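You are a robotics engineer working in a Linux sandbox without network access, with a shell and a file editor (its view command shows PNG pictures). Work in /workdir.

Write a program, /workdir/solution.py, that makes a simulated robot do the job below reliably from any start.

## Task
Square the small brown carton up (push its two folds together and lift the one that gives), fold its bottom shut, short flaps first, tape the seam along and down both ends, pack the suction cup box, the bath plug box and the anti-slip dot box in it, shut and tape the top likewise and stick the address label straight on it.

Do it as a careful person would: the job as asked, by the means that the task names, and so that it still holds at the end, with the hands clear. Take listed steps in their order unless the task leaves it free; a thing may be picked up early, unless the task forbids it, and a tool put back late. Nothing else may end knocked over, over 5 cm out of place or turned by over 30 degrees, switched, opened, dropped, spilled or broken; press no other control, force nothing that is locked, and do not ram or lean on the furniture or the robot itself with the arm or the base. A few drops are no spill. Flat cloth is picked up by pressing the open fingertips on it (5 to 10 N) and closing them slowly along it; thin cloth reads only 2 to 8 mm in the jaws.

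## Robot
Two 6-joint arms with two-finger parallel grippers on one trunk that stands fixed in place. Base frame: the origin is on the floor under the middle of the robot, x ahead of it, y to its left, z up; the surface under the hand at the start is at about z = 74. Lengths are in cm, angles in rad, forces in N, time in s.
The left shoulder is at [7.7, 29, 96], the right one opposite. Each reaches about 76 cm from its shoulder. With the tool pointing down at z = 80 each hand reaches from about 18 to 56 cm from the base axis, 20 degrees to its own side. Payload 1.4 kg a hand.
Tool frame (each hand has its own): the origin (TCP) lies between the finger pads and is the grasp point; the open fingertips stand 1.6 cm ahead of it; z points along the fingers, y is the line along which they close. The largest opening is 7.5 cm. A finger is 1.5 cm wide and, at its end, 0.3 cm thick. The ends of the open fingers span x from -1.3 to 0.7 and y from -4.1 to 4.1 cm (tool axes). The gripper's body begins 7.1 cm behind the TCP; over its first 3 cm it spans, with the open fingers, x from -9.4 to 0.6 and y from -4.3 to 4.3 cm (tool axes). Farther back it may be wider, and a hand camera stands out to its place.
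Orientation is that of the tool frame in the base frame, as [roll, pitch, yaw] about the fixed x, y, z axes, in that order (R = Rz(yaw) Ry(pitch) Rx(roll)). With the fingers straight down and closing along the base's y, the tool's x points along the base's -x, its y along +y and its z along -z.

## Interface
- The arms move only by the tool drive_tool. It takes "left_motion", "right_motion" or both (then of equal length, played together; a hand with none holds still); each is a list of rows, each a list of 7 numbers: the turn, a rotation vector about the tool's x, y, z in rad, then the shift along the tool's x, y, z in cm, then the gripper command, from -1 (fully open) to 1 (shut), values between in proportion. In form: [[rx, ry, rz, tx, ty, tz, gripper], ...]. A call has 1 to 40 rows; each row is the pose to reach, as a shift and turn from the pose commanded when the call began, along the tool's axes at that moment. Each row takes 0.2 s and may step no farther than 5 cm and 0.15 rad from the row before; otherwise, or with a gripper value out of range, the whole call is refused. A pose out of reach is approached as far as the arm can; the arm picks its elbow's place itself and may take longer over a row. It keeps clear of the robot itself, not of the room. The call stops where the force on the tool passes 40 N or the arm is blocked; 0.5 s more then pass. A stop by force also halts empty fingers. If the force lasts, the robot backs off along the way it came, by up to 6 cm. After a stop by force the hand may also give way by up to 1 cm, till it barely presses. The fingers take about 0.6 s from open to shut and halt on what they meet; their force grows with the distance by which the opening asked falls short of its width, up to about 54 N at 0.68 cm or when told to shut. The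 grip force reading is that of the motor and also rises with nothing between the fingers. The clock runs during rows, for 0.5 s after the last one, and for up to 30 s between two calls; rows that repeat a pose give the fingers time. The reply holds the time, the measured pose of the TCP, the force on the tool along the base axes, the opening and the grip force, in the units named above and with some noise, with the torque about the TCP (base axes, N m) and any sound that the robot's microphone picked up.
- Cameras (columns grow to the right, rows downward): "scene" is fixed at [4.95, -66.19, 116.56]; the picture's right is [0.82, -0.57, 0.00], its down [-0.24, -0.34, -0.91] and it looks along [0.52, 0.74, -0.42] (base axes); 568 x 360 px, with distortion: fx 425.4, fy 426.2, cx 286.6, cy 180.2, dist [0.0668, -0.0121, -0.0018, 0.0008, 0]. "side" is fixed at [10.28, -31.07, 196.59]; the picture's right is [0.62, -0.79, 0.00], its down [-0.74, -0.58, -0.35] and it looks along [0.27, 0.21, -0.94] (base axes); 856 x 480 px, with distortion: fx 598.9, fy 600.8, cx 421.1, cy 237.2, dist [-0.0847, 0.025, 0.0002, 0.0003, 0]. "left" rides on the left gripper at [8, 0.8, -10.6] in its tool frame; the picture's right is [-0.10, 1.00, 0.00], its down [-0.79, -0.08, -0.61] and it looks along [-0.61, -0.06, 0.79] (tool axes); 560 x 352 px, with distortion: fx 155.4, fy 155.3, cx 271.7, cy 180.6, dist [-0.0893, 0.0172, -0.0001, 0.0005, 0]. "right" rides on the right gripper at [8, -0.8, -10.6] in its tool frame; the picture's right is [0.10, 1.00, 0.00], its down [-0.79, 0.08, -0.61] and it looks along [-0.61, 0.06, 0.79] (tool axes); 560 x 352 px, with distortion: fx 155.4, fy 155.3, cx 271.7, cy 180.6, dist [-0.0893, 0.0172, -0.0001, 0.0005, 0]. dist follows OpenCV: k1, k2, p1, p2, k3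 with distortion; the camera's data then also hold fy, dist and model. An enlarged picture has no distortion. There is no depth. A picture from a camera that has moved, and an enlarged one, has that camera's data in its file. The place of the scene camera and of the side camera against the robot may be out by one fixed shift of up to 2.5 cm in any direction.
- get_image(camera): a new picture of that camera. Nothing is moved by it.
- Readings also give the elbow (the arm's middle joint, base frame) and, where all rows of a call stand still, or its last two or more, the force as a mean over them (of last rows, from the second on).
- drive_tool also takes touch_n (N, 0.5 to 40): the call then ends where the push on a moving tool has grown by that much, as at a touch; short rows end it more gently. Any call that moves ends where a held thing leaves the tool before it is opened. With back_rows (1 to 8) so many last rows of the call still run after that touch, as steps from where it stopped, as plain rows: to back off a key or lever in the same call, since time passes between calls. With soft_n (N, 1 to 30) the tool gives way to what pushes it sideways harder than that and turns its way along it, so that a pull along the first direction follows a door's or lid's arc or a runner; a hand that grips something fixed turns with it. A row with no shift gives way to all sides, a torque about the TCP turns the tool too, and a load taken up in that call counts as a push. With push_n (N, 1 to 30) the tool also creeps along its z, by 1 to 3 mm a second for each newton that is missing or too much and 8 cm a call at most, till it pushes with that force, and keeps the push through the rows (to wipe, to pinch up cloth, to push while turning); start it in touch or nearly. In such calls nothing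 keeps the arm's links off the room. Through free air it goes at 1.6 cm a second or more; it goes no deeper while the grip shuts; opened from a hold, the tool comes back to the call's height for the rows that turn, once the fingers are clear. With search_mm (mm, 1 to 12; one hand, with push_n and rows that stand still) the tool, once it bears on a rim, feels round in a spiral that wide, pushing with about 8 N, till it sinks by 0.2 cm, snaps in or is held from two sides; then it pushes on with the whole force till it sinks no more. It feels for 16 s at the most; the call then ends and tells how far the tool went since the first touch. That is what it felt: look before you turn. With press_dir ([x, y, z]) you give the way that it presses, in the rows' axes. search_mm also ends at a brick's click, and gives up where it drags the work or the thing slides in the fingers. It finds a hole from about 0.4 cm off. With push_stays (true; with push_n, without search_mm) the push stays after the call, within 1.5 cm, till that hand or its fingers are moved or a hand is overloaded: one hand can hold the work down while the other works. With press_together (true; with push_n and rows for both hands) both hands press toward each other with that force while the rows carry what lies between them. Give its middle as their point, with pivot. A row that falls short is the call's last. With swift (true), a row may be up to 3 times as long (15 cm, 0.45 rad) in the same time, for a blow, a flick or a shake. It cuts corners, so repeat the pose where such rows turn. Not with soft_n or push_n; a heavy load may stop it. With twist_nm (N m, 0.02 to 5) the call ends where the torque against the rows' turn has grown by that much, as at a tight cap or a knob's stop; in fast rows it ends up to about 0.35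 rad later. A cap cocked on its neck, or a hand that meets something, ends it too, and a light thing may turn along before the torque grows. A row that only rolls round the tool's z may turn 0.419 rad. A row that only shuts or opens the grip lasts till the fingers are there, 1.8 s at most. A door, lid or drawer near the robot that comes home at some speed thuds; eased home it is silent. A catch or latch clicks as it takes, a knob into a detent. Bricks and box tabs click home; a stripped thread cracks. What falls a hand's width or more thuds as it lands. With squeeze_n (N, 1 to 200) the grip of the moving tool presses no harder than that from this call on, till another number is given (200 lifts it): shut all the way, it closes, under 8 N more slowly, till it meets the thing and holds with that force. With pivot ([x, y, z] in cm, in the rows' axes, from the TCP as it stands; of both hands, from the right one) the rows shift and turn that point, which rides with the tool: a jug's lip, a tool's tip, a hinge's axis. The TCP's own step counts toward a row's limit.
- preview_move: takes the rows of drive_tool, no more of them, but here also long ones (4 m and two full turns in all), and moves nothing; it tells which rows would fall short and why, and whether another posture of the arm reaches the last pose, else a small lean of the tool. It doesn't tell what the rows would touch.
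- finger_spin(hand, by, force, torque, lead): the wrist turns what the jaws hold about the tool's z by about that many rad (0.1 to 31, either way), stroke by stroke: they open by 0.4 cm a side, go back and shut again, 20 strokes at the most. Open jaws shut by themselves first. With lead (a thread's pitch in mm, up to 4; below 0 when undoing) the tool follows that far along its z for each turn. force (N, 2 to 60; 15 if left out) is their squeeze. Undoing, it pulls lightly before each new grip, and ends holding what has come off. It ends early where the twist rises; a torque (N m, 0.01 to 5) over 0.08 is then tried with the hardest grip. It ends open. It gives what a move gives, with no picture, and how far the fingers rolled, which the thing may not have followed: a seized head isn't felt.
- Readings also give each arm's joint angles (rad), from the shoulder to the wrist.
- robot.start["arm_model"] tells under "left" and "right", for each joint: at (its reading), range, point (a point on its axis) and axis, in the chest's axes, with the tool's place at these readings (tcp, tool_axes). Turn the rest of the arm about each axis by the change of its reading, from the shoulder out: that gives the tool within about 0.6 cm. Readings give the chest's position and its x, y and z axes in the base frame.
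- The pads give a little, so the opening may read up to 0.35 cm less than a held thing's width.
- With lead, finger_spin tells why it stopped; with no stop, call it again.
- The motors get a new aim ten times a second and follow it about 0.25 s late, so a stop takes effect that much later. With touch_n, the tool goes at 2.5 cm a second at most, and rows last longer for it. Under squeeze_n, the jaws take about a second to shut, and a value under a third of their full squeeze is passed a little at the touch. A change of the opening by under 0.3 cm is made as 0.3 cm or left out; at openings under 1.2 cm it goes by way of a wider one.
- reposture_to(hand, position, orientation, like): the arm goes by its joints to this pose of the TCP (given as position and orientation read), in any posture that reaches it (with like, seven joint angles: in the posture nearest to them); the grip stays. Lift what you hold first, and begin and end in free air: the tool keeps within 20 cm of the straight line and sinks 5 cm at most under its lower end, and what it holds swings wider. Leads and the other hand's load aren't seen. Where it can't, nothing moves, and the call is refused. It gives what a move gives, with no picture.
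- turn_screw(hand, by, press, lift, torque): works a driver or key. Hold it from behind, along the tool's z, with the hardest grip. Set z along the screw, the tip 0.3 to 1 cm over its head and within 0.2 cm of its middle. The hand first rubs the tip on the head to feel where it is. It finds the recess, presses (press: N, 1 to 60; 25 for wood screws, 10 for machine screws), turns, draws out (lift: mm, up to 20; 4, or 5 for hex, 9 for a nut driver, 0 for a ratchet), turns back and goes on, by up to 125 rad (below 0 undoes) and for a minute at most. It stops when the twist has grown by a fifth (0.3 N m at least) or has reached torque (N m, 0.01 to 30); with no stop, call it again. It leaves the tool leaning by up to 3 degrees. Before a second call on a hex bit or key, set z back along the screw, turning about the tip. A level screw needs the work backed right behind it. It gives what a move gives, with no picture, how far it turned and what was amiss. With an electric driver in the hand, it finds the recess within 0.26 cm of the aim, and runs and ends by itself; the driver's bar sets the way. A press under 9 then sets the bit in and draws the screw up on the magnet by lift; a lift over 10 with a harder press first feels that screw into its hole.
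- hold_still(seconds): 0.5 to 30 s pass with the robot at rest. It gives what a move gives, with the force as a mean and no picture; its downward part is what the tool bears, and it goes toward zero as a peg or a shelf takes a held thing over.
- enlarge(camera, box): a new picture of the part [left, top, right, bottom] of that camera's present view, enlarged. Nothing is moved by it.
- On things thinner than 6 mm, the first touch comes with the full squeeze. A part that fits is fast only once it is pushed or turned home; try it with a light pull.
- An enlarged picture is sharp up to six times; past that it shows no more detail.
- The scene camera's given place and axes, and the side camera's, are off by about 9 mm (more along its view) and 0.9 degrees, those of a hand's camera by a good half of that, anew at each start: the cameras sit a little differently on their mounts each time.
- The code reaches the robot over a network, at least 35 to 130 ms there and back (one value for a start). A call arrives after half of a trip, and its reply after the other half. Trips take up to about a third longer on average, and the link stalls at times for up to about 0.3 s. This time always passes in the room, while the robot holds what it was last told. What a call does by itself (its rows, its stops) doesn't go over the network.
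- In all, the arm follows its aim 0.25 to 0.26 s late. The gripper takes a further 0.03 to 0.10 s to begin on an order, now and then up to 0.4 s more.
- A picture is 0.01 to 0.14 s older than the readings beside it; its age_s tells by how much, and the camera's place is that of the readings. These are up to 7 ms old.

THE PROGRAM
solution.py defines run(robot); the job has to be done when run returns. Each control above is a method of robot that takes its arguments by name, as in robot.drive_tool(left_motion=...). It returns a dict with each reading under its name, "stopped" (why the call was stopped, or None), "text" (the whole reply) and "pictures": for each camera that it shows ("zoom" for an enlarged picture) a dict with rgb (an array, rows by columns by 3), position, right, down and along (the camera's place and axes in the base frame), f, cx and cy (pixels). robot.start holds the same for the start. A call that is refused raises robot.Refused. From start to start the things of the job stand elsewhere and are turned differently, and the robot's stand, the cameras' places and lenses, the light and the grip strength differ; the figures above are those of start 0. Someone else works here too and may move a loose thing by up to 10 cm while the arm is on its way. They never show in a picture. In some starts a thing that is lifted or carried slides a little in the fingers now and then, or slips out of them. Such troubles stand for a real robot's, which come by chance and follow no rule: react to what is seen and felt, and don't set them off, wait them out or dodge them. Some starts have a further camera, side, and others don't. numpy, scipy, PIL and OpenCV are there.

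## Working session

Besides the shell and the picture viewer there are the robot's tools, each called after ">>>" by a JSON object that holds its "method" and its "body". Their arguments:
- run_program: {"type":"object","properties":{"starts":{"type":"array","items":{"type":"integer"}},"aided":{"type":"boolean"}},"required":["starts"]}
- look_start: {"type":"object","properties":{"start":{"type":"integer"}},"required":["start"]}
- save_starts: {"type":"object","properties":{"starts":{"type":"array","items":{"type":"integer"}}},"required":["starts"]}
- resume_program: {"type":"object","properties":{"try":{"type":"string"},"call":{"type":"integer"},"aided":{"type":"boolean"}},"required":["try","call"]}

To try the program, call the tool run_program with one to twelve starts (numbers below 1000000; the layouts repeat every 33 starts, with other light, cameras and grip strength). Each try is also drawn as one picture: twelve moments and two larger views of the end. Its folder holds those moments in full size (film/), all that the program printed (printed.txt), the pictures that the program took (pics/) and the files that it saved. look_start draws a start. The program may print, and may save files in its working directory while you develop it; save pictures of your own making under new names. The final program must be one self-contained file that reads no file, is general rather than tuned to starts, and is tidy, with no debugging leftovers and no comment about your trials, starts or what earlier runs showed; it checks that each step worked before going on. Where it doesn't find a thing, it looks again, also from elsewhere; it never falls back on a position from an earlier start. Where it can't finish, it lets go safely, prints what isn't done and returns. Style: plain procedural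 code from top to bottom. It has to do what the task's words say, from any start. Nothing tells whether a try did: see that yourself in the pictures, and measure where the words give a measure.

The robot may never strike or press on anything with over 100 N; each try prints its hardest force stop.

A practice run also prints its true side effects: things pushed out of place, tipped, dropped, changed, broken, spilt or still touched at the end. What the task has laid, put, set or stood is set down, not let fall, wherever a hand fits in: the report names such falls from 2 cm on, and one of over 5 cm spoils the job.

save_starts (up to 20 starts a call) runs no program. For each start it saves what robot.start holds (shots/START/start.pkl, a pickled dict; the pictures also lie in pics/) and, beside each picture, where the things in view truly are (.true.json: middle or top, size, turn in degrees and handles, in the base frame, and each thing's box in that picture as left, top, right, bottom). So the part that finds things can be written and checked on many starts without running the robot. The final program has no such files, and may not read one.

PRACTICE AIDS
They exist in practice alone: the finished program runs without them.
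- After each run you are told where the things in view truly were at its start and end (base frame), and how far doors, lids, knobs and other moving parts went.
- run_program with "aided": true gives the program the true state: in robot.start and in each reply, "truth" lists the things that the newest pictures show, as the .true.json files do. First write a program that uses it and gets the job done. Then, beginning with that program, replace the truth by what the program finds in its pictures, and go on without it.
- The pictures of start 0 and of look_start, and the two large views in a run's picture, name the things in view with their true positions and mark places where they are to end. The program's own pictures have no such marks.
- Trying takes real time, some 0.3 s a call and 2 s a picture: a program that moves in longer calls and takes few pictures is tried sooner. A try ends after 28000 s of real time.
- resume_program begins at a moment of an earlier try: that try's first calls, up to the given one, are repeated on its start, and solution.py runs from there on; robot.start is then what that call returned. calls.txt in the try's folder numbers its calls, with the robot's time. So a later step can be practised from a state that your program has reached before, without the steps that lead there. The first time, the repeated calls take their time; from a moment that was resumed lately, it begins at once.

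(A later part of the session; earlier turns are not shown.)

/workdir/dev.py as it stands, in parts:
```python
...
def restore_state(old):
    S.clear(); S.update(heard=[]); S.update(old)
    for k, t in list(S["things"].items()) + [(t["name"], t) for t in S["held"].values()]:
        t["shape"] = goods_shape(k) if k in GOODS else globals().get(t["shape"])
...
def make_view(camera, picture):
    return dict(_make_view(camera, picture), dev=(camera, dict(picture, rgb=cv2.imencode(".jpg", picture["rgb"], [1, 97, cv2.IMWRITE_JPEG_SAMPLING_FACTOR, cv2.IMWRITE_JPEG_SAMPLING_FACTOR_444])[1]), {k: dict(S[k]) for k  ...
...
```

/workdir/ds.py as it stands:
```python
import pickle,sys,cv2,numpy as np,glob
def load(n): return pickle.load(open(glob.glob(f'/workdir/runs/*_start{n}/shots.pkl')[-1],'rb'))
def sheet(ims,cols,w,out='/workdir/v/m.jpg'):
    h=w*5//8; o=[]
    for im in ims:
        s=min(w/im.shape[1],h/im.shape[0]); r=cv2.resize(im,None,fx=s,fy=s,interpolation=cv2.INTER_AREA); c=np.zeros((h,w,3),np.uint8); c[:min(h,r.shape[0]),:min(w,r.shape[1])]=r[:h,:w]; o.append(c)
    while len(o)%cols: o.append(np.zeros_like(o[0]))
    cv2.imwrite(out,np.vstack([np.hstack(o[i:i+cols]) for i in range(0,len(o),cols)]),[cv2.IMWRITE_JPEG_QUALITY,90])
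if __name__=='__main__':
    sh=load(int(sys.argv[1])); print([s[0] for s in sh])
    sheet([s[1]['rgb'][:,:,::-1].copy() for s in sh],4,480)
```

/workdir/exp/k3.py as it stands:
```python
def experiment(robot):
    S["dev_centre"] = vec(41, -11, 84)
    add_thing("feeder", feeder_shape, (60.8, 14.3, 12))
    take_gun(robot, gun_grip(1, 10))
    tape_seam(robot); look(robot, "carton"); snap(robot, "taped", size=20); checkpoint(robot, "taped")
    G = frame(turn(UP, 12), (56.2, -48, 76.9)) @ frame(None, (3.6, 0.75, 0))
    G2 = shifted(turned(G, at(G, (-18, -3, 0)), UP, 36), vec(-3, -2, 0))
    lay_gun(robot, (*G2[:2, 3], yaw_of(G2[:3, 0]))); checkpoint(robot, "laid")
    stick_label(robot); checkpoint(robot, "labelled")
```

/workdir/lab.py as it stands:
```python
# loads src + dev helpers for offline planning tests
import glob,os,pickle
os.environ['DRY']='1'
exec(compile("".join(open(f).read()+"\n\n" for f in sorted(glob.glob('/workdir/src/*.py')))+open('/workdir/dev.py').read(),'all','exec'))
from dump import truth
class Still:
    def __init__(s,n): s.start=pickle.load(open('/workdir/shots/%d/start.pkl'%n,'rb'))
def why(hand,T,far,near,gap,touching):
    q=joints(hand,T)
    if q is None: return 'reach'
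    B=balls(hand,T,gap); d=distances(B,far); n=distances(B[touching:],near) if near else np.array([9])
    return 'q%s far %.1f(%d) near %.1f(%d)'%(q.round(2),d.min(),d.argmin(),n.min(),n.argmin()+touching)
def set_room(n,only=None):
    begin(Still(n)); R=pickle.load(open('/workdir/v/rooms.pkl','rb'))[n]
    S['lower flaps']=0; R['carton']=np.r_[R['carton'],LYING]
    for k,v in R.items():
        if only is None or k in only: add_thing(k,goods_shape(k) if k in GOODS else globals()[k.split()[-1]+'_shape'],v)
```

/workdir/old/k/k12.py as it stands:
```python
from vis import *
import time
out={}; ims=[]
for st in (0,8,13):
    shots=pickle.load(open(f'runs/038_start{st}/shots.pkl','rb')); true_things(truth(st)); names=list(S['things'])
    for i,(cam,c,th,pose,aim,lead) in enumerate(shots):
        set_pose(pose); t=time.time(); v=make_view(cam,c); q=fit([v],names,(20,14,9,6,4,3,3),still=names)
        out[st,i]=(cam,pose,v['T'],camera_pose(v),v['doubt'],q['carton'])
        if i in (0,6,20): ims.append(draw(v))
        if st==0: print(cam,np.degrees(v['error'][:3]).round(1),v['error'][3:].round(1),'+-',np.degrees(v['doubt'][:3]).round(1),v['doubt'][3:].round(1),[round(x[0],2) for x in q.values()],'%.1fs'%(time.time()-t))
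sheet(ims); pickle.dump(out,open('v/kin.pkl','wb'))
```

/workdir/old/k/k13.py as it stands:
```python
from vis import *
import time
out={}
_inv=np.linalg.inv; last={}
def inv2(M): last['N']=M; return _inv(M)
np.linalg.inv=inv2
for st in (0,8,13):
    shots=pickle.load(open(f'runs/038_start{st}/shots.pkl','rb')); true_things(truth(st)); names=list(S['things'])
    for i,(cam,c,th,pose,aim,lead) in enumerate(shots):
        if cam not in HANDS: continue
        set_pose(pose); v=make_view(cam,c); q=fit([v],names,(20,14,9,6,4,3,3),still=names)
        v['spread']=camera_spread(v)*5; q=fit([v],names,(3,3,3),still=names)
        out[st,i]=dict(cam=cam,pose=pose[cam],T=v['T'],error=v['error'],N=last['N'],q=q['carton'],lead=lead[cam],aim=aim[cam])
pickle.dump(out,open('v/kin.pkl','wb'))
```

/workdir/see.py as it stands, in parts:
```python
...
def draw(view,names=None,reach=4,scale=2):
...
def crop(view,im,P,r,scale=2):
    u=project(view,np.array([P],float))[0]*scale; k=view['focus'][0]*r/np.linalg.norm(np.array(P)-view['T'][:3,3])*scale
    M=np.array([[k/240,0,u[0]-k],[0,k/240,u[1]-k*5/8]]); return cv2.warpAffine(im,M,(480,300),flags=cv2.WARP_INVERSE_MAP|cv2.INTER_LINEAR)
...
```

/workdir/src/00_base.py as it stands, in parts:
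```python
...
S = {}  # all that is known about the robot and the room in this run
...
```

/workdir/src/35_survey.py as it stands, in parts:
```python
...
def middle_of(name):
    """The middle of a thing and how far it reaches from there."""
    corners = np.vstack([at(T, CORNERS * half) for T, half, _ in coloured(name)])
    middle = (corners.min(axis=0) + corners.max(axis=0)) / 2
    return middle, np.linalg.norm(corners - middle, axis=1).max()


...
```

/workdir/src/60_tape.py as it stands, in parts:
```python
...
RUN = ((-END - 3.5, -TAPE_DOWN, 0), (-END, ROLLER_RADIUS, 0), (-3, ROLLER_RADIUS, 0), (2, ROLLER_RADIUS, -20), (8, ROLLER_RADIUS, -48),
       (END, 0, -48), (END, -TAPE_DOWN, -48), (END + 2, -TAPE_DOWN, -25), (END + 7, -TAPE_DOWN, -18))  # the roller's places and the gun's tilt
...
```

```bash
cd /workdir && sed -n 60,203p dev.py; cat k12.py | head -30; cat k13.py | head -20
```

```text
def checkpoint(robot, tag):
    keep = plain_state()
    pickle.dump((robot.n, keep), open("ck_%s.pkl" % tag, "wb"))
    _LOG[-1] += " ck %s call %d" % (tag, robot.n)
def run(robot):
    t0 = time.time()
    if RESUME:
        n, old = pickle.loads(RESUME)
        restore_state(old)
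        robot = Dev(robot, n)
        if not robot.truth:
            robot.preview_move(left_motion=[[0, 0, 0, 0, 0, 0, S["grip"]["left"]]])
    else:
        begin(robot)
        S["dev_cams"] = {c: dict({k: v for k, v in p.items() if k != "rgb"}, shape=p["rgb"].shape) for c, p in robot.start["pictures"].items()}
        robot = Dev(robot)
    try:
        experiment(robot)
    except Exception:
        log(traceback.format_exc()[-900:])
    log("real time %.0f s, calls %d, sim %.0f s" % (time.time() - t0, robot.n, robot.t))
    open("log.txt", "w").write("\n".join(_LOG) + "\n")
    pickle.dump(_REC, open("rec.pkl", "wb"))
def true_flat(robot):
    ins = robot.truth["inside"]
    R = turn(UP, ins["yaw"] + 90)
    p = vec(*ins["top"][:2], 74) + R[:, 0] * 4.5
    return frame(R, p)
def hzoom(robot, tag, hand, centre, size):
    pic = robot.get_image(camera=hand)["pictures"][hand]
    cam = {k: np.array(v) for k, v in pic.items() if k != "rgb"}
    uv, z = dev_project(cam, centre)
    r = cam["f"] * size / z[0]
    H, W = pic["rgb"].shape[:2]
    box = [max(0, uv[0, 0] - r), max(0, uv[0, 1] - r * .62), min(W, uv[0, 0] + r), min(H, uv[0, 1] + r * .62)]
    pic = robot.enlarge(camera=hand, box=[int(b) for b in box])["pictures"]["zoom"]
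    cv2.imwrite("s%03d_%s_%s.jpg" % (robot.n, tag, hand), pic["rgb"][:, :, ::-1], [cv2.IMWRITE_JPEG_QUALITY, 92])
def tr(robot, *names):
    for k, t in robot.truth.items():
        if any(n in k for n in names): log("     ", *[b for a, b in t.items() if a not in ("box", "size")], *(("in carton", at(inv(C), t["centre"]).round(1)) if k in GOODS and (C := true_carton(robot)[0]) is not None else ()))
def true_carton(robot):
    """true carton in the frame of the first half (z to the true bottom, x to the true back), or of the second"""
    T = robot.truth
    th = T["left wall"]["now"] if "left wall" in T else T["right wall"]["now"] if "right wall" in T else 180 - T["back wall"]["now"] if "back wall" in T else S.get("dev_theta", 90)
    S["dev_theta"] = th
    a, b, flaps = [], [], {}
    for s, name in enumerate(("back", "front", "left", "right")):
        if name + " wall" in T: a.append(wall(s, th)[0]); b.append(T[name + " wall"]["centre"])
        for e, end in ((1, "bottom"), (-1, "top")):
            t = T.get("%s %s flap" % (name, end))
            if t:
                flaps[s, e] = t["now"]; h, _, d, _, _ = flap(s, th, t["now"], e)
                a += [h, h + d * 3.8]; b += [t["pivot"], t["centre"]]
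    a, b = np.array(a), np.array(b)
    if len(a) < 4: log("true_carton: too few parts"); return None, th, flaps
    R = Rotation.align_vectors(b - b.mean(0), a - a.mean(0))[0].as_matrix()
    C = frame(R, b.mean(0) - R @ a.mean(0))
    if S.get("lower flaps"):
        return C @ frame(turn((0, 1, 0), 180)), 180 - th, {((1, 0, 2, 3)[s], -e): v for (s, e), v in flaps.items()}
    return C, th, flaps
def carton_state(robot, tag=""):
    if not robot.truth: return None, 90, {}
    C, th, fl = true_carton(robot)
    g = lambda e: " ".join("%3.0f" % fl[s, e] if (s, e) in fl else "  ?" for s in SIDES)
    low = max([abs(v - S.get("lower flaps", 0)) for (s, e), v in fl.items() if e < 0] + [0])
    log("  %s wall %.0f | %s |%s" % (tag, th, g(1), " LOW " + g(-1) if low > 6 else ""), *(() if C is None else (C[:3, 3].round(1), "yaw %.0f tip %.0f" % (yaw_of(C[:3, 1]) - 90, math.degrees(math.acos(C[2, 2]))))))
    return C, th, fl
def jmove(robot, hand, *poses, **kw):
    path, A = [], S["aim"][hand]
    for T in poses:
        if slack(hand, T) < 0: log("SLACK", hand, slack(hand, T), joints(hand, T))
        path += joint_path(hand, A, T); A = T
    return drive(robot, {hand: path}, **kw)
def both(robot, L, R, cm=2.5, rad=0.11, **kw):
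    pl, pr = [S["aim"]["left"]], [S["aim"]["right"]]
    for A, B in zip(L, R):
        n = max(len(line(pl[-1], A, cm, rad)), len(line(pr[-1], B, cm, rad)))
        pl += line(pl[-1], A, cm, rad, n); pr += line(pr[-1], B, cm, rad, n)
    return drive(robot, {"left": pl[1:], "right": pr[1:]}, **kw)
class Fixed:
    def __init__(self, *blocks): self.blocks = list(blocks)
    def __call__(self, numbers): return self.blocks
def room0():
    S["things"] = {}; S.pop("room", None)
    for name, numbers in (("suction cup box", (30.2, 14.2, -61)), ("bath plug box", (47.3, 17.1, 116)), ("anti-slip dot box", (32.8, 26.1, 164))):
        add_thing(name, goods_shape(name), numbers)
    for name, b in {"table": block(frame(None, (50, 0, 64)), (200, 200, 20)), "feeder": block(frame(turn(UP, -78), (64.1, 15, 77.7)), (12, 11.8, 7.5)), "wall": block(frame(None, (30, 59, 100)), (200, 20, 200)),
        "leaflet": block(frame(turn(UP, 3) @ turn((0, 1, 0), 27), (66.5, -14, 87)), (1, 42, 30))}.items():
        add_thing(name, Fixed(b), ())
    S.setdefault("load", {})
def true_numbers(robot, tag=""):
    C, th, fl = carton_state(robot, tag)
    if C is None: return None
    old = numbers_of("carton"); R = C[:3, :3] @ turn((0, 1, 0), old[8]).T
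    if R[2, 2] < 0.95: log("!! posture is off", R[2, 2]); return None
    return vec(C[0, 3], C[1, 3], yaw_of(R[:, 0]), th, *[fl.get((s, 1), old[4 + s]) for s in SIDES], old[8])
def see_carton(robot, tag=""):
    n = true_numbers(robot, tag)
    if n is not None and not (DRY and "carton" in S["things"]):
        if "carton" in S["things"]: _LOG[-1] += " off %s" % (numbers_of("carton") - n)[:3].round(1)
        add_thing("carton", carton_shape, n)
def skew0():
    set_skew("left", skew_for("left", [0.4, 0.6, -0.6, -4.0, -1.3, 1.3], vec(0, -0.4, -0.1)))
    set_skew("right", skew_for("right", [0.1, 0, 1.0, -0.2, -0.8, -0.5], vec(0, -0.3, -0.2)))
def gun_state(robot, key):
    B = S["B"]; G = inv(B) @ S["pose"]["right"] @ inv(S["held"]["right"]["grip"])
    t = robot.truth.get("blue tape gun", {}); c = at(B @ G, (-3.6, -0.75, 2.9)); i = robot.truth.get("inside", {})
    log("#%d" % robot.n, "roll", np.round(key, 1), "->", at(G, ROLLER).round(1), "%.0f" % math.degrees(math.atan2(G[0, 0], -G[2, 0])), *(("gun", (B[:3, :3].T @ (vec(*t["centre"]) - c)).round(1)) if t else ()), *(("box", at(inv(B), i["top"])[:2].round(1)) if i else ()))
def boxes_state(robot):
    C = true_carton(robot)[0] if robot.truth else None
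    if C is not None: log("  boxes", *["%s %s %.0f" % (k[:4], at(inv(C), t["centre"]).round(1), wrap(t["yaw"] - yaw_of(C[:3, 1]), 180)) for k, t in robot.truth.items() if k in GOODS and np.abs(at(inv(C), t['centre'])[:2]).max() < 12])


def true_look(robot, *names):
    if "carton" in names: see_carton(robot)
    for k in names:
        if k in GOODS and k in robot.truth and not DRY: t = robot.truth[k]; log("      believed - true", numbers_of(k) - (*t["centre"][:2], t["yaw"])); numbers_of(k)[:] = *t["centre"][:2], t["yaw"]
def look_from(robot, hand, target, side, dist=22):
    best = None
    for R in leanings(75, range(0, 360, 20)):
        v = R @ vec(-0.61, 0, 0.79)
        for d in (dist, dist + 6):
            T = frame(R, target + unit(side) * d - R @ vec(8, 0, -10.6)); w = -v @ unit(side)
            if w > 0.85 and (best is None or w > best[0]) and margin(hand, T, room(), None, 7.5) > 2 and between(balls(hand, T), standing(other(hand))) > 3: best = w, T
    travel(robot, hand, best[1])
def begin_step(robot, title):
    S["step"] = [s[0] for s in steps()].index(title)
    if "carton" in S["things"]: S["dev_centre"] = carton()[0][:3, 3]
    log("! ====", S["step"], title, "t%.0f" % robot.t)
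    if not DRY: checkpoint(robot, "s%d" % S["step"])
def true_place(robot, name):
    T = robot.truth
    if name == "carton": return true_numbers(robot)
    if name in GOODS and name in T: return vec(*T[name]["centre"][:2], T[name]["yaw"])
    if name == "gun" and "blue tape gun" in T: t = T["blue tape gun"]; return vec(*at(on_table((*t["centre"][:2], t["yaw"])), (3.6, .75, 0))[:2], t["yaw"])
    if name == "feeder" and "address label" in T: t = T["address label"]; return vec(*t["centre"][:2], t["yaw"] + 90)
def plain_state():
    strip = lambda k, t: dict(t, shape=None if k in GOODS or k == "in hand" else t["shape"].__name__)
    return dict(S, views={}, things={k: strip(k, t) for k, t in S["things"].items()}, held={h: strip(t["name"], t) for h, t in S["held"].items()})
def restore_state(old):
    S.clear(); S.update(heard=[]); S.update(old)
    for k, t in list(S["things"].items()) + [(t["name"], t) for t in S["held"].values()]:
        t["shape"] = goods_shape(k) if k in GOODS else globals().get(t["shape"])
_PICS = []
exec(open('/workdir/lab.py').read())
d='/workdir/runs/068_start135'
restore_state(pickle.load(open(f'{d}/ck_ready0.pkl','rb'))[1]); R={x[0]:x for x in pickle.load(open(d+'/rec.pkl','rb'))}
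nl=len(S['load']['right']); print(FINGERS,len(BODY_BALLS),nl)
def nm(i,n): return 'f%d'%i if i<FINGERS else 'b%d'%(i-FINGERS) if i<FINGERS+len(BODY_BALLS) else 'g%d'%(i-FINGERS-len(BODY_BALLS)) if i<FINGERS+len(BODY_BALLS)+n else 'l%d'%(i-FINGERS-len(BODY_BALLS)-n)
for n in (198,200,201,205,206,207,208,209):
    note(R[n][3]); A,B=standing('left'),standing('right')
    D=np.linalg.norm(A[:,None,:3]-B[None,:,:3],axis=2)-A[:,None,3]-B[None,:,3]
    o=np.dstack(np.unravel_index(np.argsort(D,axis=None),D.shape))[0]
    o=[p for p in o if p[0]>=FINGERS+9][:4]
    print(n,*['%s-%s %.1f'%(nm(i,0),nm(j,nl),D[i,j]) for i,j in o], 'robot %.1f %s'%(distances(A,packed(ROBOT_BLOCKS)).min(),nm(distances(A,packed(ROBOT_BLOCKS)).argmin(),0)), np.round(R[n][3]['left_joint angles'],2))
print(plan_beside(S['B'],packed(carton_blocks(*carton(), [90] * 4))))
exec(open('/workdir/lab.py').read())
d='/workdir/runs/068_start135'
restore_state(pickle.load(open(f'{d}/ck_s4.pkl','rb'))[1])
r=ROLLER_RADIUS
keys=[(2,r,-20),(8,r,-48),(11.5,r,-48),(END+1,0,-48),(END,-5,-48),(END+2,-5,-25),(END+7,-5,-18),(END+7,6,-10),(END+7,14,-10)]
for low in (0,90):
  S['lower flaps']=low
  for place in ([42,-6,40],[42,-8,46],[42,-10,52],[44,-8,52],[42,-12,46],[44,-6,58],[40,-14,40]):
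    C=resting(vec(*place),0,88); B=seam_frame(C); near=packed(carton_blocks(C,88,[90]*4))
    sp,hold=plan_beside(B,near)
    if hold is None: print(low,place,None); continue
    L=balls('left',beside(B,hold,0),0.0)
    out=[]
    for k in keys:
        T=rolling(B,*k)@WORKING_GRIP
        out.append('%.1f'%between(balls('right',T,2.2,GUN_LOAD),L[FINGERS:]) if slack('right',T)>-0.5 else '-')
    print(low,place,'%.1f'%sp,hold,*out,'room %.1f'%taping_room(C,88))
```

```bash
cd /workdir && cat > lk.py <<'EOF'
# python lk.py RUN/START NNN_name [..] : redraw saved looks -> v/lk.jpg ; also importable helpers (exec)
exec(open('/workdir/see.py').read())
import sys
def rundir(s):
    r,n=s.split('/'); return '/workdir/runs/%03d_start%s'%(int(r),n)
def load_look(s,tag):
    name,st,before,vs,truth=pickle.load(open(glob.glob('%s/look_%s*.pkl'%(rundir(s),tag))[0] if not s.startswith('/') else s,'rb'))
    restore_state(st); keep={k:dict(S[k]) for k in ("read","pose","gap","load","skew")}; V=[]
    for cam,pic,state_ in vs:
        S.update(state_); V.append(make_view(cam,dict(pic,rgb=cv2.imdecode(pic['rgb'],1))))
    S.update(keep)
    return name,before,V,truth
def tiles(ims,cols):
    ims=list(ims)+[0*ims[0]]*(-len(ims)%cols)
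    return np.vstack([np.hstack(ims[i:i+cols]) for i in range(0,len(ims),cols)])
if __name__=='__main__' and sys.argv[0].endswith('lk.py'):
    ims=[]
    for a in sys.argv[1:]:
        s,tag=a.split(':'); name,before,V,truth=load_look(s,tag)
        print(a,name,[v['camera'] for v in V])
        m,r=middle_of(name)
        ims+=[crop(v,draw(v,[name]),m,r*1.5+2) for v in V[:4]]
    cv2.imwrite('/workdir/v/lk.jpg',tiles(ims,4))
EOF
export OMP_NUM_THREADS=1; grep -n "not to be seen" -B7 runs/070_start139/log.txt | cut -c1-190 | head -40;  grep -n "not to be seen" -B7 runs/070_start147/log.txt | cut -c1-190; python lk.py 70/135:438_cart
```

```text
147-   #394 drive_tool heard: thud
148-   wall 93 |   1  -1  -1  -0 | [ 26.7 -10.1  85.3] yaw 32 tip 43
149-!! posture is off -0.04
150-#395 see carton [ 41.5 -11.4] [ 57.  93.   2.   1.   0.   0. -90.] s12 n465 d0.16 [8, 10, 9, 10, 11, 8, 10, 9, 10, 11]
151-   wall 93 |   1  -1  -1  -0 | [ 26.7 -10.1  85.3] yaw 32 tip 43
152-!! posture is off 0.74
153-#397 see carton [76.  23.2] [22. 93. 90. 90. 92. 92.  0.] s33 n131 d0.38 [20, 19, 23, 17, 22, 17, 16, 22, 28, 15]
154:!! FAILED pack the anti-slip dot box the carton is not to be seen
--
163-#411 see carton [ 25.8 -12.9] [ 72.  93.  -4.  -3.  -3. -13.   0.] s18 n523 d0.19 [17, 14, 15, 18, 11, 14, 12, 13, 13, 18]
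164-   wall 92 |   1   2  -0  -0 | [27.  -8.8 85.2] yaw 37 tip 41
165-!! posture is off 0.75
166-#413 see carton [ 25.1 -13.5] [72. 93.  2.  2.  1. -4.  0.] s19 n495 d0.16 [17, 16, 10, 12, 8, 13, 12, 13, 10, 16]
167-   wall 92 |   1   1   1  -0 | [27.  -8.8 85.2] yaw 37 tip 41
168-!! posture is off 0.75
169-#415 see carton [ 26.1 -12.7] [72. 93. -1. -2. -5. -6.  0.] s15 n634 d0.17 [14, 10, 12, 15, 10, 13, 11, 12, 10, 16]
170:!! recover the carton is not to be seen
--
175-   wall 92 |   1   1   0  -0 | [27.3 -8.4 85. ] yaw 37 tip 39
176-!! posture is off 0.77
177-#427 see carton [ 28.9 -11.4] [ 42.  93.   7.   2.  -4. -12.   0.] s20 n327 d0.24
178-   #428 drive_tool heard: thud
179-#429 see carton [ 29.2 -10.8] [ 42.  93.  11.  -3.  -1. -12.   0.] err [ 0.7 -2. ] [ 27   0   9  -3  -1 -13] s22 n384 d0.16 [20, 20, 17, 19, 17, 16, 12, 14, 11, 19]
180-#431 see carton [ 29.5 -10.9] [ 42.  93.  12.  -3.  -4. -10.   0.] err [ 1.  -2.1] [ 28   1  11  -4  -3 -10] s27 n443 d0.15 [25, 25, 24, 22, 19, 19, 8, 12, 10, 17]
181-#433 see carton [28.4 -9.1] [15. 94. -1.  2. -2.  3.  0.] err [-0.1 -0.3] [ 1  1 -2  1 -2  3] s34 n559 d0.13 [32, 31, 28, 19, 16, 15, 14, 14, 10, 14]
182:!! FAILED pack the anti-slip dot box the carton is not to be seen
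137-#350 see carton [ 61.1 -12.2] [46. 93.  7.  5. -1.  0. -0.] s11 n432 d0.46 [10, 8, 9, 9, 9, 12, 11, 12, 12, 10]
138-   #351 drive_tool the right forearm leant on something, up to 5 N
139-   wall 93 |   1   1   ?  -0 | [21.5 -8.7 98.4] yaw 13 tip 25
140-!! posture is off 0.91
141-#352 see carton [69. -6.] [46. 93.  2.  3. -2.  0. -0.] s11 n367 d0.58 [10, 12, 9, 8, 9, 9, 10, 11, 10, 4]
142-   #353 drive_tool the right forearm leant on something, up to 8 N | heard: thud, thud
143-#354 see carton [ 31.8 -13.5] [52. 93. 57. 46. 92. 90. -0.] err [1.8 0.5] [ 53   1  58  46 108  90] s17 n492 d0.14 [9, 12, 11, 10, 12, 9, 8, 16, 13, 10]
144:!! FAILED pack the anti-slip dot box the carton is not to be seen
70/135:438_cart carton ['scene', 'right', 'left', 'side']
```

View /workdir/v/lk.jpg

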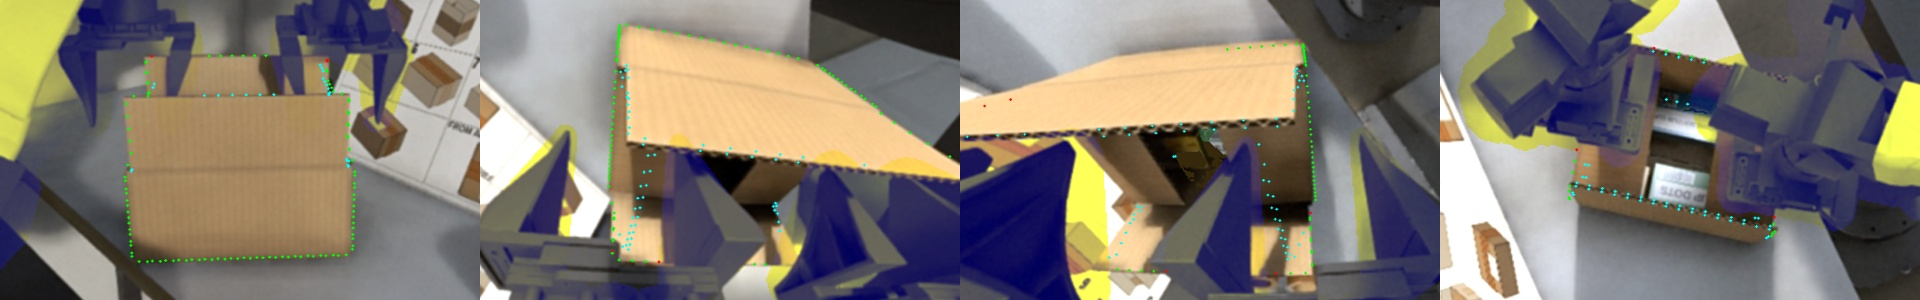

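```bash
cd /workdir && sed -n 108,146p runs/070_start139/log.txt | cut -c1-190; echo; sed -n 104,134p runs/070_start147/log.txt | cut -c1-190
```

```text
   wall 93 |   2   1   1  -0 | LOW  90   ?  97  97 [42.1 -9.8 79.4] yaw 52 tip 1
#242 see carton [42.1 -9.8] [51. 92.  1.  1. -0.  3. -0.] err [0. 0.] [-1  0  0  0 -1  3] s94 n216 d0.14 [86, 59]
#247 see carton [42.1 -9.7] [51. 92.  1.  2. -0. -3.  0.] err [0.  0.1] [-1  0 -1  1 -1 -3] s93 n218 d0.13 [84, 55]
! shift suction cup box left spare 2.0 bonus -0.5 [59. 20. -6.] [ 29. -25. 300.]
#255 t493 gripped L p[59.4 19.7 77.3] e[ 0.5 -0.1  0.3] a1.1 F[-1  1 -1] g5.1
#275 t530 gripped R p[ 28.9 -23.9  77.4] e[ 0.   0.1 -0. ] a0.8 F[0 0 1] g5.1
#281 see in hand [-0.   0.9] [ 0.1 -0.1  0.   0.7] s75 n36 d2.28
  lowered [-0.25  0.02  0.22]
  boxes suct [-1.1  0.1 -1.9] -0
  boxes suct [-4.9  0.  -2.3] -0
#297 see suction [ 38.3 -13.1] [190.] err [-0.5  0.8] [47] s14 n22 d0.58
  boxes suct [-4.9  0.  -2.3] -0
! ==== 7 pack the bath plug box t563 ck s7 call 299
! shift bath plug box left spare 1.6 bonus 0.0 [53. 29. -1.] [ 44.   8. 330.]
#307 t576 gripped L p[52.5 28.8 76.2] e[-0.2 -0.  -0.6] a0.6 F[0 1 0] g5.4
#317 see bath pl [43.9  8.1] [-28.] err [-0.1  0.1] [3] s96 n24 d0.22
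#325 see bath pl [48.4  3.4] [-31.] err [-0. -0.] [-2] s68 n38 d0.19
!! FAILED pack the bath plug box the bath plug box was moved
#333 see carton [ 41.7 -10. ] [53. 93.  3.  0.  1.  2.  0.] err [-0.1  0. ] [0 0 1 0 0 2] s90 n268 d0.12 [83, 83, 76, 74, 67, 50, 62, 49, 47, 59]
#333 see bath pl [48.3  3.3] [-22.] err [-0.1 -0.1] [7] s39 n28 d0.34
! shift bath plug box left spare 0.6 bonus -0.2 [ 48.   3. -29.] [ 38.  11. 330.]
#343 see bath pl [48.3  3.5] [-30.] err [-0.1  0.1] [-1] s100 n24 d0.23
#351 t658 gripped L p[48.4  3.5 76.5] e[ 0. -0. -0.] a0.2 F[0 1 2] g5.4
#370 t684 gripped R p[35.2 12.7 76.2] e[-0.1  0.1 -0.2] a0.5 F[ 0  3 -1] g5.4
#376 see in hand [0.  0.3] [-0.1  0.3  0.  -0. ] s90 n20 d3.17
  lowered [-0.31  0.17 -0.14]
  boxes suct [-4.9  0.1 -2.6] 1 bath [ 3.5 -6.7 -2. ] 1
#387 see bath pl [ 47.5 -14.5] [-124.] err [ 3.4 -1.3] [-83] s31 n29 d0.36
  boxes suct [-4.9 -0.8 -2.7] 0 bath [ 4.7 -7.  -3. ] 1
! ==== 8 pack the anti-slip dot box t707 ck s8 call 389
   wall 93 |   1   1   ?  -0 | [ 37.5 -11.2  96.4] yaw 48 tip 27
!! posture is off 0.89
#389 see carton [41.7 -8.4] [37. 93.  2. -0.  2. -1.  0.] s12 n294 d0.28
   wall 93 |   1   1   ?  -0 | [23.2 -4.8 98.8] yaw 82 tip 45
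!! posture is off 0.71
#391 see carton [ 41.7 -10.1] [51. 93.  5.  5. -3. -1.  0.] s9 n311 d0.24
   wall 93 |   1   1   ?  -0 | [23.1 -4.9 98.8] yaw 82 tip 45
!! posture is off -0.67
#393 see carton [ 41.4 -11.5] [ 56.  93.   2.   1.   1.   0. -90.] s14 n352 d0.18 [6, 6, 7, 9, 8, 7, 8, 8, 8, 12]

#235 t471 pinched R p[ 38.2 -13.3  91.8] e[0.3 0.1 0.7] a1.2 F[1 0 0] g0.3
#236 t475 set R p[47.4 -5.8 91.6] e[0.2 0.5 1.3] a1.8 F[4 2 5] g0.3
   wall 93 |   2   1  -0  -0 | [ 42.5 -11.2  79.3] yaw 46 tip 0
#242 see carton [ 42.5 -11.5] [46. 92.  1.  1. -1.  2.  0.] err [ 0.  -0.4] [ 0  0  0  0 -1  2] s85 n182 d0.11 [76, 33]
#247 see carton [ 42.5 -11.5] [46. 93.  1.  2. -1.  2. -0.] err [ 0.  -0.3] [ 0  0 -1  1 -1  2] s83 n183 d0.11 [74, 42]
! shift suction cup box left spare 2.0 bonus 0.0 [  43.   26. -183.] [ 26.   5. 240.]
#255 t499 gripped L p[43.4 26.1 77.5] e[-0.1  0.2  0.1] a0.7 F[0 0 0] g5.1
#273 t522 gripped R p[25.3  5.2 77.1] e[-0.2 -0.  -0.1] a0.3 F[0 1 3] g5.1
#279 see in hand [-0.   0.3] [ 0.  -0.   0.   0.4] s74 n35 d1.79
  lowered [-0.33 -0.2  -0.13]
  boxes suct [-1.5 -0.2 -2.3] 0
  boxes suct [-4.9 -0.3 -2.6] 0
#295 see suction [36.7 -9.7] [-44.] err [-2.2  5.5] [-1] s9 n22 d0.99
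  boxes suct [-4.9 -0.3 -2.6] 0
! ==== 7 pack the bath plug box t552 ck s7 call 297
! shift bath plug box left spare 2.0 bonus 0.0 [39. 40. -2.] [ 44.   8. 330.]
#305 t562 gripped L p[39.  40.4 76.6] e[-0.3  0.1 -0.2] a0.7 F[ 0  0 -1] g5.4
#315 see bath pl [43.6  7.9] [-28.] err [-0.1 -0.4] [2] s75 n24 d0.22
#326 t596 gripped R p[41.   9.6 76.5] e[-0.1  0.  -0.1] a0.2 F[0 0 1] g5.4
#332 see in hand [-0.  -0.5] [ 0.  -0.3  0.  -0. ] s33 n30 d3.50
  lowered [-0.1   0.31 -0.21]
  boxes suct [-4.9 -0.3 -2.7] 0 bath [ 3.6 -7.  -1.8] 1
#344 see bath pl [ 49.  -14.8] [-43.] err [ 3.6 -0.2] [0] s22 n27 d1.47
  boxes suct [-4.9 -0.4 -2.6] -0 bath [ 4.  -7.  -2.3] 2
! ==== 8 pack the anti-slip dot box t621 ck s8 call 346
   wall 93 |   1   1   ?  -0 | [ 38.5 -11.7  97.2] yaw 45 tip 23
!! posture is off 0.92
#346 see carton [45.  -3.8] [87. 93. -1. -3. -3. -3. -0.] s13 n239 d0.40
   wall 93 |   1   1   ?  -0 | [23.6 -5.3 98.9] yaw 88 tip 46
!! posture is off 0.69
#348 see carton [53.  -5.6] [53. 93.  6.  3.  3.  2. -0.] s7 n326 d0.29
```

```bash
cd /workdir && export OMP_NUM_THREADS=1; cat k3.py; python k3.py 70/139 s7 378-386 right; python k3.py 70/147 s7 334-343 right; python lk.py 70/139:387_bath 70/147:344_bath; cat src/37_hold.py
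```

```text
exec(open('/workdir/lab.py').read())
import glob
d=glob.glob('/workdir/runs/%03d_start%s'%(int(sys.argv[1].split('/')[0]),sys.argv[1].split('/')[1]))[0]
n,old=pickle.load(open(d+'/ck_%s.pkl'%sys.argv[2],'rb')); restore_state(old); a,b=map(int,sys.argv[3].split('-')); h=sys.argv[4]
for n,name,kw,r,aim in pickle.load(open(d+'/rec.pkl','rb')):
    if a<=n<=b and 'truth' in r:
        note(r); R=type('R',(),{})(); R.truth={t["name"].replace("small brown carton ", ""): t for t in r["truth"]}; _LOG.clear(); C,th,fl=true_carton(R)
        if C is None: continue
        print(n,name[:5],'aim',at(inv(C),aim[h][:3,3]).round(1),'pose',at(inv(C),S['pose'][h][:3,3]).round(1),'F',(C[:3,:3].T@S['force'][h]).round(),'g',S['gap'][h],'C',C[:3,3].round(1),[round(fl.get((s,-1),0)) for s in SIDES],*['%s %s'%(k[:4],at(inv(C),t['centre']).round(1)) for k,t in R.truth.items() if k in GOODS and np.abs(at(inv(C),t['centre'])[:2]).max()<9])
378 drive aim [ 3.2 -3.7 -0.9] pose [ 3.1 -3.4 -1. ] F [0. 0. 2.] g 5.4 C [ 41.7 -10.1  79.2] [90, 90, 90, 92] suct [-4.8  0.1 -2.5] bath [ 3.4 -6.6 -1.5]
379 drive aim [ 3.2 -3.7 -0.9] pose [ 3.2 -3.4 -1.5] F [1. 1. 5.] g 5.4 C [ 41.7 -10.1  79.2] [90, 90, 90, 91] suct [-4.9  0.1 -2.6] bath [ 3.5 -6.7 -2. ]
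380 drive aim [ 2.1 -3.  -2.8] pose [ 3.4 -3.7 -1.2] F [-2.  1. -1.] g 5.4 C [ 41.7 -10.1  79.2] [90, 90, 90, 91] suct [-4.9  0.1 -2.6] bath [ 3.7 -6.9 -1.8]
381 drive aim [ 3.7 -3.9 -1.4] pose [ 3.9 -3.9 -1.2] F [ 0. -2.  0.] g 5.88 C [ 41.3 -10.1  79.3] [90, 90, 90, 90] suct [-4.8 -0.6 -2.8] bath [ 4.5 -6.9 -2.6]
382 drive aim [ 4.6 -4.8 -2.4] pose [ 3.7 -4.2  0.4] F [ 1. -1. -3.] g 5.96 C [ 40.5 -10.4  81.3] [90, 90, 90, 90] suct [-5.  -0.7 -2.7] bath [ 4.6 -7.  -3. ]
383 drive aim [12.3 -7.9 -9.1] pose [ 3.7 -3.9  0.6] F [ 1. -0. -4.] g 5.99 C [ 37.6 -11.2  96.4] [90, 90, 90, 90] suct [-5.  -0.8 -2.7] bath [ 4.7 -7.  -3. ]
384 get_i aim [ 3.4 -4.   1.5] pose [ 3.7 -3.9  0.6] F [ 1. -0. -4.] g 5.99 C [ 37.6 -11.2  96.4] [90, 90, 90, 90] suct [-5.  -0.8 -2.7] bath [ 4.7 -7.  -3. ]
385 get_i aim [ 3.4 -4.   1.5] pose [ 3.7 -3.9  0.6] F [ 1. -0. -4.] g 5.99 C [ 37.5 -11.2  96.4] [90, 90, 90, 90] suct [-4.9 -0.8 -2.7] bath [ 4.7 -7.  -3. ]
386 get_i aim [ 3.4 -4.   1.5] pose [ 3.7 -3.9  0.6] F [ 1. -0. -4.] g 5.99 C [ 37.5 -11.2  96.4] [90, 90, 90, 90] suct [-4.9 -0.8 -2.7] bath [ 4.7 -7.  -3. ]
334 drive aim [ 3.  -4.3 -0.5] pose [ 2.8 -3.8 -0.6] F [-0.  1.  1.] g 5.43 C [ 42.1 -11.5  79.2] [90, 90, 90, 90] suct [-4.9 -0.3 -2.6] bath [ 3.2 -6.8 -1.2]
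335 drive aim [ 3.  -4.3 -0.5] pose [ 2.9 -4.1 -0.8] F [-2.  0.  1.] g 5.43 C [ 42.1 -11.5  79.2] [90, 90, 90, 90] suct [-4.9 -0.3 -2.6] bath [ 3.3 -7.  -1.4]
336 drive aim [ 3.1 -4.6 -0.5] pose [ 3.2 -4.  -1.2] F [2. 1. 4.] g 5.43 C [ 42.1 -11.5  79.2] [90, 90, 90, 90] suct [-4.9 -0.3 -2.7] bath [ 3.6 -7.  -1.8]
337 drive aim [ 2.  -3.9 -2.4] pose [ 3.3 -4.1 -1. ] F [-3.  1. -1.] g 5.43 C [ 42.2 -11.5  79.2] [90, 90, 90, 90] suct [-4.9 -0.3 -2.7] bath [ 3.7 -7.  -1.6]
338 drive aim [ 3.  -4.5 -1. ] pose [ 3.3 -4.2 -0.9] F [ 1.  0. -2.] g 5.75 C [ 42.2 -11.4  79.2] [90, 90, 90, 90] suct [-5.  -0.4 -2.7] bath [ 3.9 -7.  -2.3]
339 drive aim [ 4.  -4.7 -3.8] pose [ 3.3 -4.2 -0.8] F [ 0.  2. -3.] g 5.75 C [ 41.6 -11.9  82.2] [90, 90, 90, 90] suct [-5.  -0.4 -2.7] bath [ 4.  -7.  -2.3]
340 drive aim [ 11.2  -7.1 -11.3] pose [ 3.1 -4.1 -0.8] F [ 1.  0. -4.] g 5.75 C [ 38.6 -11.7  97.2] [90, 90, 90, 90] suct [-4.9 -0.4 -2.7] bath [ 4.  -7.  -2.3]
341 get_i aim [ 2.7 -4.5  0.1] pose [ 3.1 -4.1 -0.8] F [ 1.  0. -4.] g 5.75 C [ 38.6 -11.7  97.2] [90, 90, 90, 90] suct [-4.9 -0.4 -2.7] bath [ 4.  -7.  -2.3]
342 get_i aim [ 2.7 -4.5  0.1] pose [ 3.1 -4.1 -0.8] F [ 1.  0. -4.] g 5.75 C [ 38.6 -11.7  97.2] [90, 90, 90, 90] suct [-4.9 -0.4 -2.7] bath [ 4.  -7.  -2.3]
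343 get_i aim [ 2.7 -4.5  0.1] pose [ 3.1 -4.1 -0.8] F [ 1.  0. -4.] g 5.75 C [ 38.5 -11.7  97.2] [90, 90, 90, 90] suct [-4.9 -0.4 -2.7] bath [ 4.  -7.  -2.3]
70/139:387_bath bath plug box ['scene', 'right', 'left', 'side']
70/147:344_bath bath plug box ['scene', 'right', 'left', 'side']
# ---------------------------------------------------------------- picking up and setting down
# A grip is the tool's pose in the frame of a thing's foot.


def handling(name):
    """A thing's width between the fingers, the squeeze for it, its weight and its outline as balls in the frame of its foot."""
    if name == "gun":
        return HANDLE_WIDE, 200, GUN_WEIGHT, GUN_BALLS
    long, wide, high = GOODS[name][1]
    return wide, 12, 0.4, np.array([(x * (long - high) / 2, y * (wide - high) / 2, high / 2, 0.6 * high) for x in (-1, -0.5, 0, 0.5, 1) for y in (-1, 1)])


def outline(name, F):
    B = handling(name)[3]
    return np.column_stack([at(F, B[:, :3]), B[:, 3]])


def opening(name):
    return min(7.5, handling(name)[0] + 4)


def grip_room(hand, name, place, grip, far):
    """The room to spare for taking a thing from a place or setting it down there."""
    T = on_table(place) @ grip
    if slack(hand, T) < 0:
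        return -9.0
    return min(2.0, *[margin(hand, pose, far, None, opening(name)) for pose in (shifted(T, UP), shifted(T, -T[:3, 2] * 5), shifted(T, UP * 5))])


def carrying(hand, F, force=(0, 0, 0), point=(0, 0, 0)):
    """The pose to command so that a held thing's foot stands at F and a point of it pushes with a force."""
    T, lift = F @ grip_of(hand), UP * handling(S["held"][hand]["name"])[2]
    return bearing(hand, T, force + lift, at(inv(T) @ F, point), cross(F[:3, :3] @ (CENTRE_OF_WEIGHT - point), lift) / 100)


def take(robot, hand, name, grip):
    """Pick a thing up."""
    (width, squeeze, _, _), T = handling(name), on_table(numbers_of(name)) @ grip
    make_way(robot, hand, T)
    travel(robot, hand, shifted(T, -T[:3, 2] * 5), gap_command(opening(name)))
    confirm(robot, name)
    F = on_table(numbers_of(name))
    move(robot, hand, F @ grip @ frame(None, (0, 0, -4)))
    settle(robot, hand, F @ grip)
    set_grip(robot, hand, SHUT, 6, squeeze_n=squeeze)
    state(robot, "gripped", [hand])  #DEV
    if abs(S["gap"][hand] - width) > 0.8:
        set_grip(robot, hand, gap_command(opening(name)), squeeze_n=200)
        raise Failed("the fingers missed the %s" % name)
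    grip = frame(grip[:3, :3], at(inv(F), S["pose"][hand][:3, 3]) * vec(1, 0, 1) + grip[:3, 3] * vec(0, 1, 0))
    S["held"][hand] = dict(S["things"].pop(name), name=name, grip=grip)
    S["load"][hand] = outline(name, inv(grip))
    move(robot, hand, carrying(hand, F), carrying(hand, shifted(F, UP * 4)))


def lost(hand):
    return S["gap"][hand] < handling(S["held"][hand]["name"])[0] - 1


def grip_of(hand):
    if lost(hand):
        raise Failed("the %s slipped from the fingers" % S["held"][hand]["name"])
    return S["held"][hand]["grip"]


def see_grip(robot, hand):
    """See how a held thing sits in the fingers."""
    held, load = S["held"][hand], S["load"].pop(hand)
    views = [snapshot(robot, camera) for camera in S["cameras"] if camera != other(hand)]
    views = [dict(view, hidden=arms_in(view)) for view in views]
    S["load"][hand] = load
    T, parts = S["pose"][hand], [(inv(grip_of(hand)) @ inv(on_table(np.zeros(3))) @ P, half, kind) for P, half, kind in held["shape"](np.zeros(3))]
    best_fit(views, "in hand", lambda numbers: [(T @ nudge(numbers) @ P, half, kind) for P, half, kind in parts], [(0, np.zeros(6))], (0.7, 4, 0.7, 0.7, 0.05, 0.7))
    keep_look(robot, "in hand", views, hand)  #DEV
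    seen = S["things"].pop("in hand")
    if seen["share"] > 0.4:
        held["grip"] = held["grip"] @ inv(nudge(seen["numbers"]))


def release(robot, hand, gap):
    """Open the fingers; what they held counts as lying on the table under them."""
    held = S["held"].pop(hand)
    F = S["pose"][hand] @ inv(held["grip"])
    add_thing(held["name"], held["shape"], (*F[:2, 3], yaw_of(F[:3, 0])))
    del S["load"][hand]
    set_grip(robot, hand, gap_command(gap), squeeze_n=200)


def set_down(robot, hand, place):
    make_way(robot, hand, on_table(place) @ grip_of(hand))
    travel(robot, hand, carrying(hand, on_table(place, 4)))
    move(robot, hand, carrying(hand, on_table(place, 0.5)), on_table(place) @ grip_of(hand), cm=1.2)
    release(robot, hand, opening(S["held"][hand]["name"]))
    move(robot, hand, S["aim"][hand] @ frame(None, (0, 0, -5)))


def shift(robot, name, grips, places):
    """Move a thing to the best of some places, which come with a liking each; grips come with a hand and a liking each."""
    far, best = room(name), (-9.0,)
    places = sorted(places, key=lambda pair: -pair[1])[:400]
    for hand, grip, bonus in sorted(grips, key=lambda option: -option[2]):
        start = grip_room(hand, name, numbers_of(name), grip, far)
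        for place, liking in places:
            if start > 0 and start + liking + bonus > best[0]:
                spare = min(start, grip_room(hand, name, place, grip, far))
                if spare > 0 and spare + liking + bonus > best[0]:
                    best = spare + liking + bonus, hand, grip, place
                    S["dev"] = "spare %.1f bonus %.1f" % (spare, bonus)  #DEV
    if len(best) == 1:
        raise Failed("the %s is out of reach" % name)
    _, hand, grip, place = best
    log("! shift", name, hand, S["dev"], numbers_of(name).round(), place.round())  #DEV
    take(robot, hand, name, grip)
    set_down(robot, hand, place)
    look(robot, name)


def box_grip(name, sign, along, lean, tilt):
    """Tool pose across a box."""
    height = GOODS[name][1][2] - 0.2 - abs(lean) / 90
    return frame(turn((1, 0, 0), tilt), (sign * along, 0, height)) @ tool((0, 0, 0), (sign * sin(lean), 0, -cos(lean)), (sign, 0, 0))


def pass_box(robot, name, liking):
    """Move a box to the free place that a function likes best; where that gives nothing, the box must not lie."""
    far, places = room(name, "table"), []
    for x, y in product(range(14, 66, 3), range(-58, 60, 3)):
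        for place in [vec(x, y, yaw) for yaw in range(0, 180, 30) if over_table((x, y, 0)) > 4.5]:
            worth = distances(outline(name, on_table(place)), far).min() > 2 and liking(place)
            places += [(place + (0, 0, half_turn), worth) for half_turn in (0, 180) if worth]
    keys = product(HANDS, (1, -1), (0, 15, -15, 30, -30, -45, -60), (0, 15, -15, 25, -25))
    shift(robot, name, [(hand, box_grip(name, sign, 0, lean, tilt), -abs(lean) / 60 - abs(tilt) / 12) for hand, sign, lean, tilt in keys], places)


def clear_away(robot, blocks):
    """Move the boxes out of some blocks."""
    zone = packed(blocks)

    def clearance(name, place):
        return distances(outline(name, on_table(place)), zone).min()

    def liking(name, place):
        return clearance(name, place) > 2.5 and 5 + min(clearance(name, place), 8) / 8 - np.hypot(*(place - numbers_of(name))[:2]) / 25

    for name in sorted((name for name in GOODS if name in S["things"]), key=lambda name: -clearance(name, numbers_of(name))):
        if clearance(name, numbers_of(name)) < 1:
            look(robot, name)
            pass_box(robot, name, lambda place: liking(name, place))
```

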